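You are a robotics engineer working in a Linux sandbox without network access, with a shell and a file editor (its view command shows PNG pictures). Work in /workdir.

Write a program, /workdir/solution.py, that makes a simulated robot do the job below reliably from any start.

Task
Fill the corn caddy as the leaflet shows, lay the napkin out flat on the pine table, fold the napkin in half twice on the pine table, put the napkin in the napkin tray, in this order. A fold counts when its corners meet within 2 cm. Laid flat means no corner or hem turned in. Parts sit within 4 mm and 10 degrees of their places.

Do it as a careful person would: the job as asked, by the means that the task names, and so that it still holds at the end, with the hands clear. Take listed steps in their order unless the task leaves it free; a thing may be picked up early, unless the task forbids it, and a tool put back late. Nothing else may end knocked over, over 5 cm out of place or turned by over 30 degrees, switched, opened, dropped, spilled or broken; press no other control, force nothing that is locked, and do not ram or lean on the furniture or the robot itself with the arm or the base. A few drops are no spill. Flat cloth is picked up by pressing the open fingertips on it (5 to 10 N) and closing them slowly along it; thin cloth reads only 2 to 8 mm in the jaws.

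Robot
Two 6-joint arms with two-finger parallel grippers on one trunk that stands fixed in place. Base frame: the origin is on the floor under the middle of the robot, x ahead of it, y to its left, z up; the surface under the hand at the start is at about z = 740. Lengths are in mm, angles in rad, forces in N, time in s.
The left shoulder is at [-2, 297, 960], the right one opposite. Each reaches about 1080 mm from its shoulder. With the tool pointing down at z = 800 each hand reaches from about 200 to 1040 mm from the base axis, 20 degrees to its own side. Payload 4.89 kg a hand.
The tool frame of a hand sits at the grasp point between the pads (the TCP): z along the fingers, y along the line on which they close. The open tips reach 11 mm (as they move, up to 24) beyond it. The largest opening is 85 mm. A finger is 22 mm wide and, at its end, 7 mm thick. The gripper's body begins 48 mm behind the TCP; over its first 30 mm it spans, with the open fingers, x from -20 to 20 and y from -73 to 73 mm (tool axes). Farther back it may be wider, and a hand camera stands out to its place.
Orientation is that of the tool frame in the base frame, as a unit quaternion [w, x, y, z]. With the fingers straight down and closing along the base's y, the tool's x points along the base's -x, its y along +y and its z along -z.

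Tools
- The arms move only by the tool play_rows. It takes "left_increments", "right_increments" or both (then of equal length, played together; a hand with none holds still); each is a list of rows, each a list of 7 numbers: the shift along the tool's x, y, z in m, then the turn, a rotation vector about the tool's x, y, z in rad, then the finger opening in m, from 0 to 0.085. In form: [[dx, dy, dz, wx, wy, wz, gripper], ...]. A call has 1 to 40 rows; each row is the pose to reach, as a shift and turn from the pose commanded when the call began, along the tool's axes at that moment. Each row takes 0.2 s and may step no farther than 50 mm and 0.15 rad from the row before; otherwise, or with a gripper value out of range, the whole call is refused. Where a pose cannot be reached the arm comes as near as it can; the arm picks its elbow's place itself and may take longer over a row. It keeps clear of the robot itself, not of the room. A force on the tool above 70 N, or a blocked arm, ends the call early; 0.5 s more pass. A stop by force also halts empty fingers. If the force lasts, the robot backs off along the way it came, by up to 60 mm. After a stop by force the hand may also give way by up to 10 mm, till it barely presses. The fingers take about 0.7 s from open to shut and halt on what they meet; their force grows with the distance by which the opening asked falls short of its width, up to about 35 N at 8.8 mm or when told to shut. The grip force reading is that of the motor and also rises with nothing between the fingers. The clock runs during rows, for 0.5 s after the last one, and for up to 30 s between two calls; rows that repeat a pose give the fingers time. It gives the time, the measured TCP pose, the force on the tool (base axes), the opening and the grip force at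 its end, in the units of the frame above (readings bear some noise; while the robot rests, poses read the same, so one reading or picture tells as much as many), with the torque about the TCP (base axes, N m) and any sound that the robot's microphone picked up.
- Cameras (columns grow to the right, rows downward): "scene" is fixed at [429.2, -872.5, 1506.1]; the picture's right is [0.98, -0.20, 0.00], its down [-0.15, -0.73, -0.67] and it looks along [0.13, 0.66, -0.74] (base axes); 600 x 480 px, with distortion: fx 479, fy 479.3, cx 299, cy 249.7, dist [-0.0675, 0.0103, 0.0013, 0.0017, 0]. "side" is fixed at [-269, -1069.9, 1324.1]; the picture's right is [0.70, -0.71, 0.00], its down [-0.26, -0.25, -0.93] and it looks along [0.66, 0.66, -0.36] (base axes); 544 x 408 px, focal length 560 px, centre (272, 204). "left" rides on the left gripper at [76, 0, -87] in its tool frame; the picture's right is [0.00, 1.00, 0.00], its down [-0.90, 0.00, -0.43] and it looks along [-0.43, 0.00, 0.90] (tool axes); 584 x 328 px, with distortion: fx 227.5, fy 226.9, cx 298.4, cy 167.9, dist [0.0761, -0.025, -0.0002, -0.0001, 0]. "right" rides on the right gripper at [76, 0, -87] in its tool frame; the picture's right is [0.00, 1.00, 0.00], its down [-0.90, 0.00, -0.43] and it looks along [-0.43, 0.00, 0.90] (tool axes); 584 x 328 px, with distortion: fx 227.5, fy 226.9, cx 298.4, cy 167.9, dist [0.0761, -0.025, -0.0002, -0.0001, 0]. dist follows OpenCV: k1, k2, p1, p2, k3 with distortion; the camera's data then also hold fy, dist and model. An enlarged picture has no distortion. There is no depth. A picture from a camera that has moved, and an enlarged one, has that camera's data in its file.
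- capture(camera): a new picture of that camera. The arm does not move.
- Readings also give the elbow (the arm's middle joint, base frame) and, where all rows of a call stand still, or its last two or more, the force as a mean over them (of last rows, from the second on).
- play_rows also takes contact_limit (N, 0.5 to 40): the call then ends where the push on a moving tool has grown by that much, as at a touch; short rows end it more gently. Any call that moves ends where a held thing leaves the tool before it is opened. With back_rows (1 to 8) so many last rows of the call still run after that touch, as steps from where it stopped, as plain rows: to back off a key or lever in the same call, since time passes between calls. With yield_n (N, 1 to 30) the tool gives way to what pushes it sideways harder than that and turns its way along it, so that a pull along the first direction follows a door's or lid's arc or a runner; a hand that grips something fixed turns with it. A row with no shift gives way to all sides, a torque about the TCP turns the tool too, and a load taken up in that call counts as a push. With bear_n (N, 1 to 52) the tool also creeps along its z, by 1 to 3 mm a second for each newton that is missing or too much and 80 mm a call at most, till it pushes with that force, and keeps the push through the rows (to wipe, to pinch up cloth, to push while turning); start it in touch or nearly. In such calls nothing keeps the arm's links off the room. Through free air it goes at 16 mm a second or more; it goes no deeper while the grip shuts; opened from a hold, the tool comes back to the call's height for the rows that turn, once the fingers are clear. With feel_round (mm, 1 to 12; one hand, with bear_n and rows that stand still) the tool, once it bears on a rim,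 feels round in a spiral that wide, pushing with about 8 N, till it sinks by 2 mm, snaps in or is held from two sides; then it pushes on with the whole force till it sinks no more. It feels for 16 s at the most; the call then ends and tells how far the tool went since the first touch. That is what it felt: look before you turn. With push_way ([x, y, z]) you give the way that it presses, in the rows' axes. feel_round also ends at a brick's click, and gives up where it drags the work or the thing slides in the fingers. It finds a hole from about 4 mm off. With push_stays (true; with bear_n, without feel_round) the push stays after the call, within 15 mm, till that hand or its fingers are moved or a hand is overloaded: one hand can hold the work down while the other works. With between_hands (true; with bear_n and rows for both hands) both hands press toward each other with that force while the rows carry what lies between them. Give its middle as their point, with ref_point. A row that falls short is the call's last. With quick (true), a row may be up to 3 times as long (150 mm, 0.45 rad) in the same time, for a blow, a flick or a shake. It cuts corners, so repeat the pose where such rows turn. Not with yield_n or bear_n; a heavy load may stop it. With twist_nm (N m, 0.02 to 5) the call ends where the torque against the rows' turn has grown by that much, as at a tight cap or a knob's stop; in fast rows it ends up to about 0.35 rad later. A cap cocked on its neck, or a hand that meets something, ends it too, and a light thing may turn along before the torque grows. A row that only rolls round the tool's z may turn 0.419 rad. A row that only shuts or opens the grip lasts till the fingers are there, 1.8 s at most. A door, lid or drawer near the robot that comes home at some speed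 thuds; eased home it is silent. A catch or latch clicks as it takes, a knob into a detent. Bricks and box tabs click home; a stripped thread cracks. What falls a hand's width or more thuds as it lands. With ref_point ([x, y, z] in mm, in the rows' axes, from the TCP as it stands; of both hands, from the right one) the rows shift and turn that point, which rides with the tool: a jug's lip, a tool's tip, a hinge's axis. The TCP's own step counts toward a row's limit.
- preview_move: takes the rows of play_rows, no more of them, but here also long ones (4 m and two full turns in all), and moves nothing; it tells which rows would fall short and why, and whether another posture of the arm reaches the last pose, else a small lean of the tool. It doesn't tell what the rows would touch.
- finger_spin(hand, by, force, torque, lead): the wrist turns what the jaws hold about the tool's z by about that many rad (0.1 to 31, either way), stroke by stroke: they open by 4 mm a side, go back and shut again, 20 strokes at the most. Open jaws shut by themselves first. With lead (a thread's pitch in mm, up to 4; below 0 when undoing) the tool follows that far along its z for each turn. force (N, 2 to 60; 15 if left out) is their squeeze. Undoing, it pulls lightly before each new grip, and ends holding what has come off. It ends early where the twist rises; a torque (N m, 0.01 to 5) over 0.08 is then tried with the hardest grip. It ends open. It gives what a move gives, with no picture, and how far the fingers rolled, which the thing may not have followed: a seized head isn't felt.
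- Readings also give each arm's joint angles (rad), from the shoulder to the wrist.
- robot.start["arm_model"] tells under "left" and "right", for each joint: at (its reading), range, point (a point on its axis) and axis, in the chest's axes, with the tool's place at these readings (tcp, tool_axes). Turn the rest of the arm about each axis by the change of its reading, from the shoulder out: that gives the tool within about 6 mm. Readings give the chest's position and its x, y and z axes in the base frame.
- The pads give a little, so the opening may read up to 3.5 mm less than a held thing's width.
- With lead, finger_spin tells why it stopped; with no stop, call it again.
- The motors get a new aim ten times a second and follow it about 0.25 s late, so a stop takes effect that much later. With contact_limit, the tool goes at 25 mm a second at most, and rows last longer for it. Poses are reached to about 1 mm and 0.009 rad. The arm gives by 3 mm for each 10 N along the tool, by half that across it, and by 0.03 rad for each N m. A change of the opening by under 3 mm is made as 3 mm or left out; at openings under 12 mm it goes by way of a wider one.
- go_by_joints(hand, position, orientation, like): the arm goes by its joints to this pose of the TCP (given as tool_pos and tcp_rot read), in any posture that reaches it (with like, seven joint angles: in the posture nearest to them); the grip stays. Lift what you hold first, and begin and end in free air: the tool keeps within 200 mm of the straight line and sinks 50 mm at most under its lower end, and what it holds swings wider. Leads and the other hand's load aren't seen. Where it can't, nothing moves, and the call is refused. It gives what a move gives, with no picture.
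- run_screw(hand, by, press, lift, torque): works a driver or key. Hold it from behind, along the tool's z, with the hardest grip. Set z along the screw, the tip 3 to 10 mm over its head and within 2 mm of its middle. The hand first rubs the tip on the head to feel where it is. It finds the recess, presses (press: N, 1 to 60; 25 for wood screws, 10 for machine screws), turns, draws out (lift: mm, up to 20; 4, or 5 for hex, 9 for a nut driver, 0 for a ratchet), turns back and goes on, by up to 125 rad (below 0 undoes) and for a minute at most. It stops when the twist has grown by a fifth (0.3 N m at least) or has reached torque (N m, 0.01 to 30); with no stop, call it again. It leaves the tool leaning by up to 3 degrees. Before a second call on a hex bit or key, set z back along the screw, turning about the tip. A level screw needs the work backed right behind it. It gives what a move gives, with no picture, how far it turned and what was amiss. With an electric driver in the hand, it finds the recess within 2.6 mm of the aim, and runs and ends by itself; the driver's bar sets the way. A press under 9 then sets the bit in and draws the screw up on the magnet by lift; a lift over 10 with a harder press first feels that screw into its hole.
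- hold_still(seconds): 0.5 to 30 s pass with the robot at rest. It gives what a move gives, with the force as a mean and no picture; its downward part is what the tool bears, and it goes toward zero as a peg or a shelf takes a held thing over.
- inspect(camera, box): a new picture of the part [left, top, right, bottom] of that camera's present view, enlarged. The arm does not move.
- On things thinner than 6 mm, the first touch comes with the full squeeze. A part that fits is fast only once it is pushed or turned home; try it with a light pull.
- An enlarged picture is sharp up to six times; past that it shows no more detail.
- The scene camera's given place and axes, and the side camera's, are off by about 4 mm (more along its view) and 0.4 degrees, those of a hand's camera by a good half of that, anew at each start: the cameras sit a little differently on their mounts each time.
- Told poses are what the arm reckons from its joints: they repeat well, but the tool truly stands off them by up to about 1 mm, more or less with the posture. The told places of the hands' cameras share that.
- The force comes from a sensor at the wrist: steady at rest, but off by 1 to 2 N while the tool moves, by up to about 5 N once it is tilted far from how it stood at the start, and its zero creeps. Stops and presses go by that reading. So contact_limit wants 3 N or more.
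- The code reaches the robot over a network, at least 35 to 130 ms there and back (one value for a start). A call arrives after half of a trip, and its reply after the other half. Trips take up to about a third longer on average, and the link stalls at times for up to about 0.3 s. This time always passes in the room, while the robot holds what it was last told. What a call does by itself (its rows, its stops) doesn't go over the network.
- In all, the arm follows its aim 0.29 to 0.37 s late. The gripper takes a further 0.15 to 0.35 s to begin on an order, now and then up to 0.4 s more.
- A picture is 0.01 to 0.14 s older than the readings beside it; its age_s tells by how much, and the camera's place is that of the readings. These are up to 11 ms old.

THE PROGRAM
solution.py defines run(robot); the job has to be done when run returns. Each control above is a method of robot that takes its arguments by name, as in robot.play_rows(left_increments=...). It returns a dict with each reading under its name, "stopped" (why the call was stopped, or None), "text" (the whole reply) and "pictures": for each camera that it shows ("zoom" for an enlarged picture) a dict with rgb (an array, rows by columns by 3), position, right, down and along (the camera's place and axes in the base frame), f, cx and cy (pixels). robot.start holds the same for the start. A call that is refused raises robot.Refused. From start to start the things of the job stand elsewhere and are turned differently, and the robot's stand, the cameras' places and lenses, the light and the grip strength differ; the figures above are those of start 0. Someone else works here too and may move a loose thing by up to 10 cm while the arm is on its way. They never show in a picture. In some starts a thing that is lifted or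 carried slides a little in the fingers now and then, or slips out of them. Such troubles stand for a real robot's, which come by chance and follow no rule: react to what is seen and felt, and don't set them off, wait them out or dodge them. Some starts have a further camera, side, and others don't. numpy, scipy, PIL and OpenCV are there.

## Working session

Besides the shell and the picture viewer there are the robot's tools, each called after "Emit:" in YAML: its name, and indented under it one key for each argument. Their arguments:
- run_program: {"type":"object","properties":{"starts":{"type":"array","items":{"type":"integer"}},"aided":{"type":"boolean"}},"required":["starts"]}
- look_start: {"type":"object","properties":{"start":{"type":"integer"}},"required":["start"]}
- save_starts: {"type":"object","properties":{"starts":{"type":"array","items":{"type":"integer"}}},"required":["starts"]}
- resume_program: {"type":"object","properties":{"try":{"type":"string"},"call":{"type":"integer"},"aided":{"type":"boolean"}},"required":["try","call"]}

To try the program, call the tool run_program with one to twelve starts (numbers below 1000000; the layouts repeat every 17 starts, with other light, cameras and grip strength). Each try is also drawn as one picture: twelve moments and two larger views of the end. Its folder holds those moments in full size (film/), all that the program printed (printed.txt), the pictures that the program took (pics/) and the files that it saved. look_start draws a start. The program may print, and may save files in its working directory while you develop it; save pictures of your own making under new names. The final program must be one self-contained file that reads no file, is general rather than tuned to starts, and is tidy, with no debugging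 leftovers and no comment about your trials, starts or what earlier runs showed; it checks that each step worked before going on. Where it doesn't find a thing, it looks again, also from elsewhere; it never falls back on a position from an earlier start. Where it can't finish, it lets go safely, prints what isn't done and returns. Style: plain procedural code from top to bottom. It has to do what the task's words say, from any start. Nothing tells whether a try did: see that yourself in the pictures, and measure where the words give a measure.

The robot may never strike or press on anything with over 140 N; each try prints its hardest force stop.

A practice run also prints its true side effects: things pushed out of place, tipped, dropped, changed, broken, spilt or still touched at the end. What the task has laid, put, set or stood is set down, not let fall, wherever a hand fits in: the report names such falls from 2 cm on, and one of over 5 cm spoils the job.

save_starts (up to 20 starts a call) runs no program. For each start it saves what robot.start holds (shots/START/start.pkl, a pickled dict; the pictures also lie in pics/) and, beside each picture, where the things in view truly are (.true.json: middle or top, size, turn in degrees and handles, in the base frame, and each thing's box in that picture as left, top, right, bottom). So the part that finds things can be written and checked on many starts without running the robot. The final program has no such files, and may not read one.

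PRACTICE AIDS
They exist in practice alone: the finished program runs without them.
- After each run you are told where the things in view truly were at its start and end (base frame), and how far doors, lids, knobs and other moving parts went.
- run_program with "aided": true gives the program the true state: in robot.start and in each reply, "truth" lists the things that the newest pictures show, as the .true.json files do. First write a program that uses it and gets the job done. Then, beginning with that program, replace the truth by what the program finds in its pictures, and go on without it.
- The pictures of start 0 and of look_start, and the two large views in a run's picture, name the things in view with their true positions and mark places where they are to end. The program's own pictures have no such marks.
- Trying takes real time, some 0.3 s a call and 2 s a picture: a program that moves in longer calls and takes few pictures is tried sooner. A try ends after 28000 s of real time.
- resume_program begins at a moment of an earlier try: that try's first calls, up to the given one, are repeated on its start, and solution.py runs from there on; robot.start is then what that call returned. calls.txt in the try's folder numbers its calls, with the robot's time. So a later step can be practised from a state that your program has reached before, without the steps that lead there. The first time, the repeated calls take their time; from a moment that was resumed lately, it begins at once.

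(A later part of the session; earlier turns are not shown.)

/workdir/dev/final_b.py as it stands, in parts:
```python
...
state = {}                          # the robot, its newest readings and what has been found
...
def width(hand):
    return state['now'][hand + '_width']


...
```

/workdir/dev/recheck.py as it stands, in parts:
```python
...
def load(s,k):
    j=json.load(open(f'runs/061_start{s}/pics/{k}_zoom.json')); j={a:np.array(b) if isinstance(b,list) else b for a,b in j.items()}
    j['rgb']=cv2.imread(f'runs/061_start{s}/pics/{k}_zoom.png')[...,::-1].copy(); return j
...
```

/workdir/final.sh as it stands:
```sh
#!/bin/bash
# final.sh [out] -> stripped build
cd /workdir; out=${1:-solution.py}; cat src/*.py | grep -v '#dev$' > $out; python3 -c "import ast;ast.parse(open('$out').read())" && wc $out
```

```bash
cd /workdir; cat dev/seq.py
```

```text
import sys,glob,re
for d in sorted(glob.glob('/workdir/runs/%s_start*'%sys.argv[1]),key=lambda d:int(d.split('start')[1])):
    if len(sys.argv)>2 and d.split('start')[1] not in sys.argv[2:]: continue
    out=[];n=0
    for l in open(d+'/log.txt'):
        t,_,r=l.strip().partition(' ')
        if r.startswith('VIEW'):
            m=re.match(r'VIEW (\d+)[= ](\S+)',r); q=re.search(r'Q\d+',r); h=re.search(r'H (\S+)',r); f=re.search(r'f\d+/\d+',r)
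            hh=h and 'H%d'%max(sum(x*x for x in p)**.5 for p in eval(h.group(1)))
            out.append('%s:%s'%(m.group(1),q.group() if q else hh if h else m.group(2)[1:] if m.group(2)[0]=='0' else m.group(2))+(f.group() if f and float(m.group(2))>.94 else ''))
            real=re.search(r'real (\d+)',r)
        elif r.startswith('RESULT'):
            if n<1: out.append('**%s@%s/%s**'%('OK' if 'None' in r else 'FAIL',t.split('.')[0],real and real.group(1)))
            n+= 'None' not in r
        elif r.startswith('ears'):
            if 'True' in r: out.append('EAR')
        else:
            for k,v in (('PASS','p'),('TURN','T'),('FETCH','Fe'),('LOST','L'),('STROKE','s'),('FOLD1','F1'),('FOLD2','F2'),('TRAY','TR'),('CRASH','CRASH'),('CADDY','CADDY'),('stopped','!')):
                if r.startswith(k) and not (k=='stopped' and ('contact' in r or 'touch' in r or 'left the' in r)): out.append(v)
    print(d.split('start')[1],' '.join(out)); print()
```

```bash
cd /workdir; sed -n 1,135p solution.py
```

```text
"""Fills the corn caddy, then spreads the napkin, folds it twice and lays it in its tray.

Lengths are in mm and angles in degrees, in the base frame.
"""
import re

import cv2
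import numpy as np
from scipy import ndimage
from scipy.spatial.transform import Rotation

TABLE = 740.0                       # height of the table top
TIP = 24.0                          # shut fingertips reach this far beyond the TCP
HANDS = ('left', 'right')
ARM_AXIS = {'left': np.array([60.0, 420.0]), 'right': np.array([60.0, -420.0])}
UP = np.array([0.0, 0.0, 1.0])

state = {}                          # the robot, its newest readings and what has been found


# ---------------------------------------------------------------- geometry

def unit(v):
    return np.asarray(v, float) / (np.linalg.norm(v, axis=-1, keepdims=True) + 1e-12)


def dist(a, b):
    return np.linalg.norm(np.subtract(a, b), axis=-1)


def heading(v):
    return np.degrees(np.arctan2(v[1], v[0]))


def towards(angle):
    return np.array([np.cos(np.radians(angle)), np.sin(np.radians(angle))])


def left_of(u):
    return np.stack([-u[..., 1], u[..., 0]], -1)


def wrap(angle, period=360):
    return (angle + period / 2) % period - period / 2


def at_height(p, z):
    return np.array([p[0], p[1], z], float)


def turned(axis, angle):
    return Rotation.from_rotvec(unit(axis) * np.radians(angle)).as_matrix()


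def down(yaw, tilt=0):
    """The tool pointing down with its camera on the side opposite `yaw`; `tilt` swings the fingers towards `yaw`."""
    return turned(UP, yaw) @ np.diag([-1.0, 1.0, -1.0]) @ turned([0, 1, 0], -tilt)


# ---------------------------------------------------------------- moving

def act(name, **args):
    reply = getattr(state['robot'], name)(**args)
    if 'left_tool_pos' in reply:
        state['now'] = reply
    return reply


def pose(hand):
    w, x, y, z = state['now'][hand + '_tcp_rot']
    return np.array(state['now'][hand + '_tool_pos'], float), Rotation.from_quat([x, y, z, w]).as_matrix()


def width(hand):
    return state['now'][hand + '_width']


def track_of(legs, step, turn):
    """Cuts legs into rows. A leg maps a hand to (place, axes, opening), None for unchanged; 'rows' is its least length."""
    hands = [h for h in HANDS if any(h in leg for leg in legs)]
    last = {h: (*pose(h), state['opening'][h]) for h in hands}
    track = []
    for leg in legs:
        goal, spin, rows = {}, {}, leg.get('rows', 1)
        for h in hands:
            asked = (*leg.get(h, ()), None, None, None)
            goal[h] = [old if new is None else np.array(new, float) for old, new in zip(last[h], asked)]
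            spin[h] = Rotation.from_matrix(last[h][1].T @ goal[h][1]).as_rotvec()
            rows = max(rows, int(np.ceil(max(dist(goal[h][0], last[h][0]) / step, np.linalg.norm(spin[h]) / turn))))
        for f in np.arange(1, rows + 1) / rows:
            track.append({h: (last[h][0] + (goal[h][0] - last[h][0]) * f,
                              last[h][1] @ Rotation.from_rotvec(spin[h] * f).as_matrix(),
                              last[h][2] + (goal[h][2] - last[h][2]) * f) for h in hands})
        last = goal
    return track


def increments(track):
    rows = {}
    for h in track[0]:
        p, R = pose(h)
        rows[h + '_increments'] = [[*(R.T @ (row[h][0] - p) / 1000).tolist(),
                                    *Rotation.from_matrix(R.T @ row[h][1]).as_rotvec().tolist(),
                                    float(np.clip(row[h][2], 0, 85)) / 1000] for row in track]
    return rows


def glide(legs, step=45, turn=0.135, carrying=False, **options):
    """Plays the legs and tells whether they ran to their end, passing over a few rows that are out of reach.

    Only a hand that is carrying stops for a lost hold.
    """
    track, missed = track_of(legs, step, turn), 0
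    while track:
        far = any(dist(track[0][h][0], pose(h)[0]) > 1.08 * step or
                  Rotation.from_matrix(pose(h)[1].T @ track[0][h][1]).magnitude() > 1.08 * turn for h in track[0])
        if far:
            track = track_of([track[0]], step, turn) + track[1:]
        part = track[:40]
        reply = act('play_rows', **increments(part), **options)
        stopped, short = reply['stopped'], re.search(r'out of reach.*', reply['text'])
        row = re.search(r'row (\d+)', stopped or (short.group() if short else ''))
        done = min(int(row.group(1)), len(part)) if row else len(part)
        for h, (_, _, opening) in part[done - 1].items():
            state['opening'][h] = float(opening)
        missed += bool(short)
        if missed > 4 or stopped and (carrying or 'left the tool' not in stopped):
            return False
        track = track[done - bool(stopped and done > 1):]
    return True


def falling_short(legs):
    reply = act('preview_move', **increments(track_of(legs, 4000, 7)))
    return [hand for hand in HANDS if reply.get(hand + ' hand would fall short')]
```

```bash
cd /workdir; sed -n 1600,1690p solution.py; echo ......; sed -n 1960,2181p solution.py
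```

```text
def slide_to_edge(outline, left, right, y=None, stretch=0):
    """Slides the napkin till the first side of its outline, given from the left, overhangs the table's edge.

    Unless that side's middle is to go to `y`, it only keeps far enough from the right shoulder to be scooped.
    Gives the new outline.
    """
    turn = wrap(90 - heading(outline[0] - outline[1]))
    moved = (outline - left) @ turned(UP, -turn)[:2, :2] + left
    at = moved[:2].mean(0)
    shift = (state['edge'] - OVERHANG, max(at[1], -72) if y is None else y) - at
    return moved + shift if slide(left, right, turn, shift, stretch) else None


def scoop(y, span, thick=0, slope=SCOOP):
    """The legs that bring one finger of each hand before the table's edge, then under what overhangs, and then shut on that."""
    def lower_tip(x, z, lean, rows, opening=85, asked=85):
        sin, cos = towards(90 - lean)
        short = TIP - reach_of_tips(opening)
        centre = np.array([max(state['edge'] + x + cos * opening / 2 + sin * short, PLATFORM + 116), y])
        return abreast(centre, 0, span, z + TIP + sin * opening / 2 - cos * short, asked, rows, lean)
    low = TABLE - 37 + thick
    return ([lower_tip(-29, TABLE + 50, 12, 2), lower_tip(-29, TABLE + 25, 12, 1)],
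            [lower_tip(-29, low + 25, 19, 2), lower_tip(-12, low, slope, 4), lower_tip(-4, low + 3, slope, 2)],
            [lower_tip(-4, TABLE + 6, slope, 5), lower_tip(-2, TABLE + 7, slope, 1), lower_tip(0, TABLE + 8, slope, 1, 85, 73),
             lower_tip(6, TABLE + 11, slope, 5, 24, 13), lower_tip(7, TABLE + 12, slope, 2, 2, 0)])


def too_cramped(y, span, slope=SCOOP):
    """The hands that have no room for this scoop."""
    before, under, shut = scoop(y, span + 12, 0, slope)
    lifted = {h: (shut[-1][h][0] + (-2, 0, 55), shut[-1][h][1]) for h in HANDS}
    return falling_short([in_lane(150, 950, 300), *before, *under, shut[0], lifted, *shut[-1:] * (slope > SCOOP)])


def splay_to_scoop(y, span):
    """Gives each hand the least splay with which the scoop can be made, and tells whether there is one."""
    state['bearing'] = {hand: (0, 0) for hand in HANDS}
    while sum(splay for _, splay in state['bearing'].values()) <= 42:
        short = too_cramped(y, span)
        if not short:
            return True
        for hand in short:
            state['bearing'][hand] = (0, state['bearing'][hand][1] + 7)
    state['bearing'] = {}
    return False


def take_by_faces(y, span, thick=0, slope=SCOOP):
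    """Scoops the overhanging side up with one finger of each hand and shuts the other one on it from above.

    Where a finger catches under the table top, the hands back out the way they came and try again from further off.
    """
    for attempt in range(3):
        before, under, shut = scoop(y, span, thick, slope)
        if not (hurry([risen(815), *before]) and glide(under)):
            break
        if glide([*shut, at_rest()]) or not state['now']['stopped'] or state['opening']['left'] < 85:
            break
        glide([under[1], under[0], before[1]])
        state['edge'] -= 2.5
    return all(holding(h) for h in HANDS)


def room_to_scoop():
    return state['edge'] - PLATFORM > 90


# ---------------------------------------------------------------- laying the napkin flat

PATIENCE = 3600                     # seconds after which the napkin is not taken up anew
FLAP = 46                           # pinches stay this far from a hem, so that they crease no corner


def footing(cloth, point, along, opening):
    """The place near `point` where both open fingertips stand on the cloth, clear of everything else."""
    near = point + np.dstack(np.meshgrid(np.arange(-50, 51, 1.5), np.arange(-50, 51, 1.5))).reshape(-1, 2)
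    half = opening / 2
    feet = near[:, None] + [a * along + b * left_of(along) for a in (-8, 0, 8) for b in (-half - 5, -half, 0, half, half + 5)]
    cover = sample(cloth['mask'], feet).mean(1) - (room_at(feet + cloth['origin']).min(1) < 8)
    return near[np.argmax(cover * 120 - dist(near, point))] + cloth['origin']


def choose_hem(cloth, way, sideways, loose):
    """The hands' points at the best hem, its inward direction and whether it is a whole side.

    Preferred are the `loose` side of a fold and the hem that trailed when the napkin was last drawn along `way`.
    """
    best = None
    for score, a, b, straight in hems(cloth) if cloth['share'] > 0.33 else []:
        along = unit(b - a)
......
                (half['excess'][2, [0, -1]] > (-9, -17)).all() and not any(dog_eared(cloth, half, end) for end in (0, -1)))


def first_fold(sheet):
    """Folds the flat napkin over the midline that runs away from the robot. Gives its corners if they meet."""
    points, state['bearing'] = midline(sheet), {'right': (180, 0)}
    along = unit(points[0] - points[1])
    if not pinch(*points, 42, 12, (-4 * along, 4 * along)):
        return lay_down_held()
    end = state['lane'] + (-38, -50)
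    end[1] = min(end[1], ARM_AXIS['right'][1] + np.sqrt(876 ** 2 - (end[0] + 100) ** 2) - 220)
    fold_over(90, towards(-90), end, 220, hands_line()[2] + SIDE - 32 - dist(*points), 17, 30)
    state['open side'] = towards(90)
    cloth = look_at_napkin(end + (8, 70), 110, TABLE + 4)
    return corners_of(cloth) if neat_half(cloth, sheet['red_corner']) else None


def quarter_gap(quarter, mirrored=False):
    """How far apart the four corners of the folded napkin are, going by how the lower layers stand out round the top one."""
    excess = quarter['excess'][[0, 3, 2, 1], ::-1] if mirrored else quarter['excess']
    lengthwise = max(excess[3, 19:22].max(), 0) + 2 * max(excess[1, 3:6].mean() + 1, 0)
    crosswise = max(excess[0, 3:6].max(), 0) + max(excess[2, 19:22].max() + 1, 0)
    return np.hypot(lengthwise, crosswise)


def neat_quarter(cloth, most, red_corner, hems_side=(0, 1), mirrored=False):
    quarter = cloth and top_layer(cloth, 2, red_corner, hems_side)
    return bool(quarter and quarter_gap(quarter, mirrored) < most and quarter['excess'].min() > -12 and
                not dog_eared(cloth, quarter, -mirrored))


def overhang_end(box, red_corner):
    """Slides the halved napkin till its near end is seen to overhang the table's edge. Gives its corners then."""
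    for allowed in (6, 7, 10):
        inset = max(29, state['edge'] + 16 - box[:2, 0].min())
        aim = slide_to_edge(box, within(box, 0, 18, inset), within(box, 1, inset, 18))
        rise()
        cloth = look_at_napkin((box if aim is None else aim).mean(0), 110, TABLE + 4)
        half = cloth and top_layer(cloth, 1, red_corner)
        if not half:
            break
        box = half['rim'][:, -1]
        if np.abs(state['edge'] - OVERHANG - box[:2, 0]).max() < allowed:
            return box
    return None


def take_both_layers(box, red_corner):
    """Takes the halved napkin's near end by its faces, once more if a layer was missed at the open side. Gives its corners."""
    for attempt in range(2):
        box = overhang_end(box, red_corner)
        if box is None:
            break
        hurry([abreast(box[:2].mean(0) + (60, 0), 0, 240, 950, 85)])
        y, span = box[:2, 1].mean(), dist(*box[:2]) - 32
        slope = SCOOP if too_cramped(y, span, STEEP) else STEEP
        if take_by_faces(y, span, 0, slope) and width('left') > 1.85 - state['slack'] / 40:
            return box
        lay_down_held()
        cloth = look_at_napkin(box.mean(0), 110, TABLE + 4)
        if not neat_half(cloth, red_corner):
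            break
        box = corners_of(cloth)
    return None


def fold_end_over(box, red_corner):
    """Lays the near end of the halved napkin on its far end. Gives the middle of the result."""
    box = take_both_layers(box, red_corner)
    if box is None:
        return None
    (centre, _, span), (end, facing, _) = hands_line(), line_of(box[3], box[2])
    way = end - (24 + state['edge'] - centre[0]) * towards(facing) - centre
    arc = (0.1, 50, 24, 2), (0.43, 147, 10, 4), (0.53, 147, 0, 2), (0.72, 112, -15, 3), (0.87, 65, -25, 3), (1, 15, -30, 3)
    if not carry([abreast(centre + f * way, f * facing, span + 5, TABLE + TIP + z, None, rows, tilt)
                  for f, z, tilt, rows in arc]):
        return lay_down_held()
    let_slide_out(towards(facing), 30)
    return end - (SIDE / 4, 0)


def fold_by_midline(box):
    """Folds the halved napkin over its short midline, for want of room at the table's edge. Gives the middle of the result.

    The right hand pinches at the folded edge. The left one shuts on the open edge while the right one
    drags the napkin along, so that the table doesn't hold the lower layer back.
    """
    left, right = box[[0, 3]].mean(0), box[[1, 2]].mean(0)
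    along, opening = unit(right - left), 51
    if not come_down(left + 19 * along, right - 12 * along, opening):
        return lay_down_held()
    press_shut(['right'], 10, ['left'])
    p, q = pose('left')[0], pose('right')[0]
    glide([at_rest()] + [{'left': (p + at_height(6 * k * along, 0), None, gap), 'right': (q + at_height((6 * k + 3) * along, 0),)}
                         for k, gap in enumerate([opening] + closing(opening), 1)] + [at_rest()], bear_n=14)
    fold_over(0, towards(180), state['lane'] + (-120, 10), 300, hands_line()[2] - 1, 22, 30)
    return state['lane'] + (-50, 10)


def second_fold(box, red_corner):
    """Folds the halved napkin again, with the fold towards the robot. Gives its corners if they meet."""
    at = fold_end_over(box, red_corner) if room_to_scoop() else fold_by_midline(box)
    if at is None:
        return None
    state['open side'] = towards(45)
    cloth = look_at_napkin(at, 50, TABLE + 7)
    neat = neat_quarter(cloth, 15.5 + state['slack'], -red_corner if room_to_scoop() else red_corner)
    return corners_of(cloth) if neat else None


def take_first_fold(box):
    """Turns the folded napkin so that its first fold overhangs the table's edge, and takes that by its faces."""
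    box = slide_to_edge(np.roll(box, -1, 0), within(box, 0, 20, 32), within(box, 2, 31, 20))
    return box is not None and take_by_faces(box[1, 1] + 82, 134, 5)


def shove_up_fold(box):
    """Holds the folded napkin down with one finger of each hand while the other shoves its last fold up against it."""
    inward = at_height(left_of(unit(box[1] - box[0])), 0)
    if come_down(within(box, 0, 16, 12), within(box, 1, 12, 16), 36, 4, 6):
        glide([{h: (pose(h)[0] + inward * (36 - max(gap, 6)) / 2, None, gap) for h in HANDS}
               for gap in [36] + closing(36)], bear_n=8)
    return all(holding(h) for h in HANDS)


def tray_path(span, way, back, splay):
    """The legs that draw the hanging napkin into the tray, `way` along it from `back` behind its middle, and then rise."""
    tray, facing = state['tray']['p'][:2], heading(state['tray']['R'][:, 0])
    state['bearing'] = {hand: (0, splay) for hand in HANDS}
    arc = ((-back - 5, 975, 28, 1), (-back, 938, 28, 3), (-back * 0.6 - 8, 920, 28, 2), (-42, 888, 24, 2), (4, 838, 20, 2),
           (46, 800, 16, 2), (68, ON_TABLE + 15, 15, 2), (78, ON_TABLE + 110, 6, 1))
    return [abreast(tray + forward * way * towards(facing), facing, span, z, None, rows, -way * lean)
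            for forward, z, lean, rows in arc]


def into_tray(box, red_corner):
    """Draws the folded napkin in over the tray's rim, which keeps its free edges straight. Tells whether it lies folded there."""
    if not find_tray():
        return False
    state['open side'] = towards(-45 if room_to_scoop() else 45)
    if not (take_first_fold(box) if room_to_scoop() else shove_up_fold(box)):
        return lay_down_held()
    centre, was, span = hands_line()
    tray, facing = state['tray']['p'][:2], heading(state['tray']['R'][:, 0])
    lift = [abreast(centre + (25, 0), was, span, 815, rows=2, tilt=22), abreast(centre + (110, 0), was, span, 975, tilt=15)]
    options = [(way, back, splay) for way, back in ((1, 140), (1, 115), (-1, 140), (-1, 115), (1, 90)) for splay in (0, -15)]
    way, back, splay = next(((way, back, splay) for way, back, splay in options if
                             playable(lift[1:] + tray_path(span - 5, way, back + 12, splay))), options[-2])
    ahead, path = way * towards(facing), tray_path(span, way, back, splay)
    if not (carry(lift + path[:2]) and carry(path[2:-1])):
        return lay_down_held()
    let_slide_out(ahead, 15, 30)
    (x, y), side = red_corner, towards(facing + 90)
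    red_corner, hems_side = (y * ahead - way * x * side, -ahead) if room_to_scoop() else (way * x * ahead + y * side, side)
    state['open side'] = unit(hems_side + way * left_of(hems_side))
    cloth = look_at_napkin(tray, 50, TABLE + 13)
    return (neat_quarter(cloth, 17.5 + state['slack'] / 2, red_corner, hems_side, way > 0) and
            beside(state['tray'], cloth['outline'] + cloth['origin']).max() < 0)


def put_napkin_away():
    """Lays the napkin flat, folds it twice and puts it in the tray, starting over when a step fails. Gives what is not done."""
    state['lane'] = np.array([state['edge'] + 230, state['caddy']['p'][1] + 320])
    if not find_tray():
        return 'the tray was not found, and the napkin was left alone'
    for attempt in range(12):
        sheet, state['slack'] = lay_flat(), min(1.3 * attempt, 4)
        if sheet is None:
            return 'the napkin is not laid flat, folded or put in its tray'
        half = first_fold(sheet)
        quarter = None if half is None else second_fold(half, sheet['red_corner'])
        if quarter is not None and into_tray(quarter, sheet['red_corner']):
            return None
    return 'the napkin is not neatly folded in its tray'


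# ---------------------------------------------------------------- the job

def park_left():
    hurry([{'left': (at_height(pose('left')[0], 1080),)}, {'left': ((420, 430, 1080), down(-20), 85)}])


def empty_seats():
    return 'the caddy lacks: ' + ', '.join(SEATS[k][0] for k in range(len(SEATS)) if k not in state['seated'])


def do_job():
    """Takes the steps in their order, and gives what is not done."""
    park_left()
    if not any(find_caddy() and calibrate() for attempt in range(4)):
        return 'the caddy was not found, so nothing was begun'
    if not fill_caddy():
        return empty_seats() + '; the napkin was left alone'
    undone = [put_napkin_away()]
    park_left()
    if not (check_seats() or fill_caddy()):
        undone.append(empty_seats())
    return '; '.join(filter(None, undone))


def set_down_and_clear():
    """Lowers each hand that grips something till it touches, opens it, and raises both."""
    for hand in HANDS:
        if 0.6 < width(hand) and state['opening'][hand] < width(hand) - 0.5:
            glide([{hand: (at_height(pose(hand)[0], ON_TABLE),)}], contact_limit=5)
            glide([{hand: (None, None, min(width(hand) + 25, 85)), 'rows': 4}])
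    rise(950)


def run(robot):
    state.clear()
    state.update(robot=robot, now=robot.start, seated=[], loose=[], board=[], failed=[], bearing={})
    state['opening'] = {hand: min(width(hand), 85) for hand in HANDS}
    state['lenses'] = {hand: (robot.start['pictures'][hand], pose(hand)) for hand in HANDS}
    state['mount'] = {hand: np.zeros(6) for hand in HANDS}
    state['pine'] = {hand: pine_tint(tint_of(robot.start['pictures'][hand])) for hand in HANDS}
    try:
        undone = do_job()
    except (robot.Refused, ValueError, IndexError, cv2.error) as error:
        undone = f'the job was broken off ({error})'
    set_down_and_clear()
    print('Not done: ' + undone if undone else 'Done: the caddy is filled and the napkin lies folded in its tray.')
```

```bash
cd /workdir; grep -n "state\['robot'\]" solution.py
cat > dev/guard.py <<'EOF'


# practice only: wall-clock guard and step log round the unchanged program
import time as _time
class _Late(BaseException): pass
_t0 = [0]
def _say(*a): print('%5.0f/%4.0f' % (state['now']['clock'], _time.time() - _t0[0]), *a, flush=True)
_act = act
def act(name, **args):
    if _time.time() - _t0[0] > 4560: raise _Late()
    reply = _act(name, **args)
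    s = reply.get('stopped')
    if s and 'force' in s and 'contact_limit' not in args: _say('STOP', s[:90])
    return reply
def _logged(name, extra=lambda: ''):
    f = globals()[name]
    def g(*a, **k):
        r = f(*a, **k)
        _say(name, 'no' if r is None or r is False or (isinstance(r, np.bool_) and not r) else 'yes', extra())
        return r
    globals()[name] = g
for _n in ('fill_caddy', 'lay_flat', 'first_fold', 'second_fold', 'into_tray', 'take_both_layers'): _logged(_n)
_logged('take_by_faces', lambda: 'w %.1f %.1f edge %.1f' % (width('left'), width('right'), state['edge']))
_run = run
def run(robot):
    _t0[0] = _time.time()
    try: _run(robot)
    except _Late: _say('CUT OFF by the practice wall-clock guard')
EOF
cat dev/final_b.py dev/guard.py > solution.py
python3 - <<'EOF'
import importlib.util, pickle, sys
spec=importlib.util.spec_from_file_location('s','/workdir/solution.py'); m=importlib.util.module_from_spec(spec); spec.loader.exec_module(m)
st=pickle.load(open('/workdir/shots/0/start.pkl','rb'))
class R:
    class Refused(Exception): pass
    start=st
    n=0
    def __getattr__(s,name):
        def f(**k):
            R.n+=1
            if R.n==2: m._t0[0]-=5000
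            return dict(st, stopped=None, text='')
        return f
m.run(R()); print('calls',R.n, 'clock' in st)
EOF
```

```text
63:    reply = getattr(state['robot'], name)(**args)
    0/5000 CUT OFF by the practice wall-clock guard
calls 2 True
```

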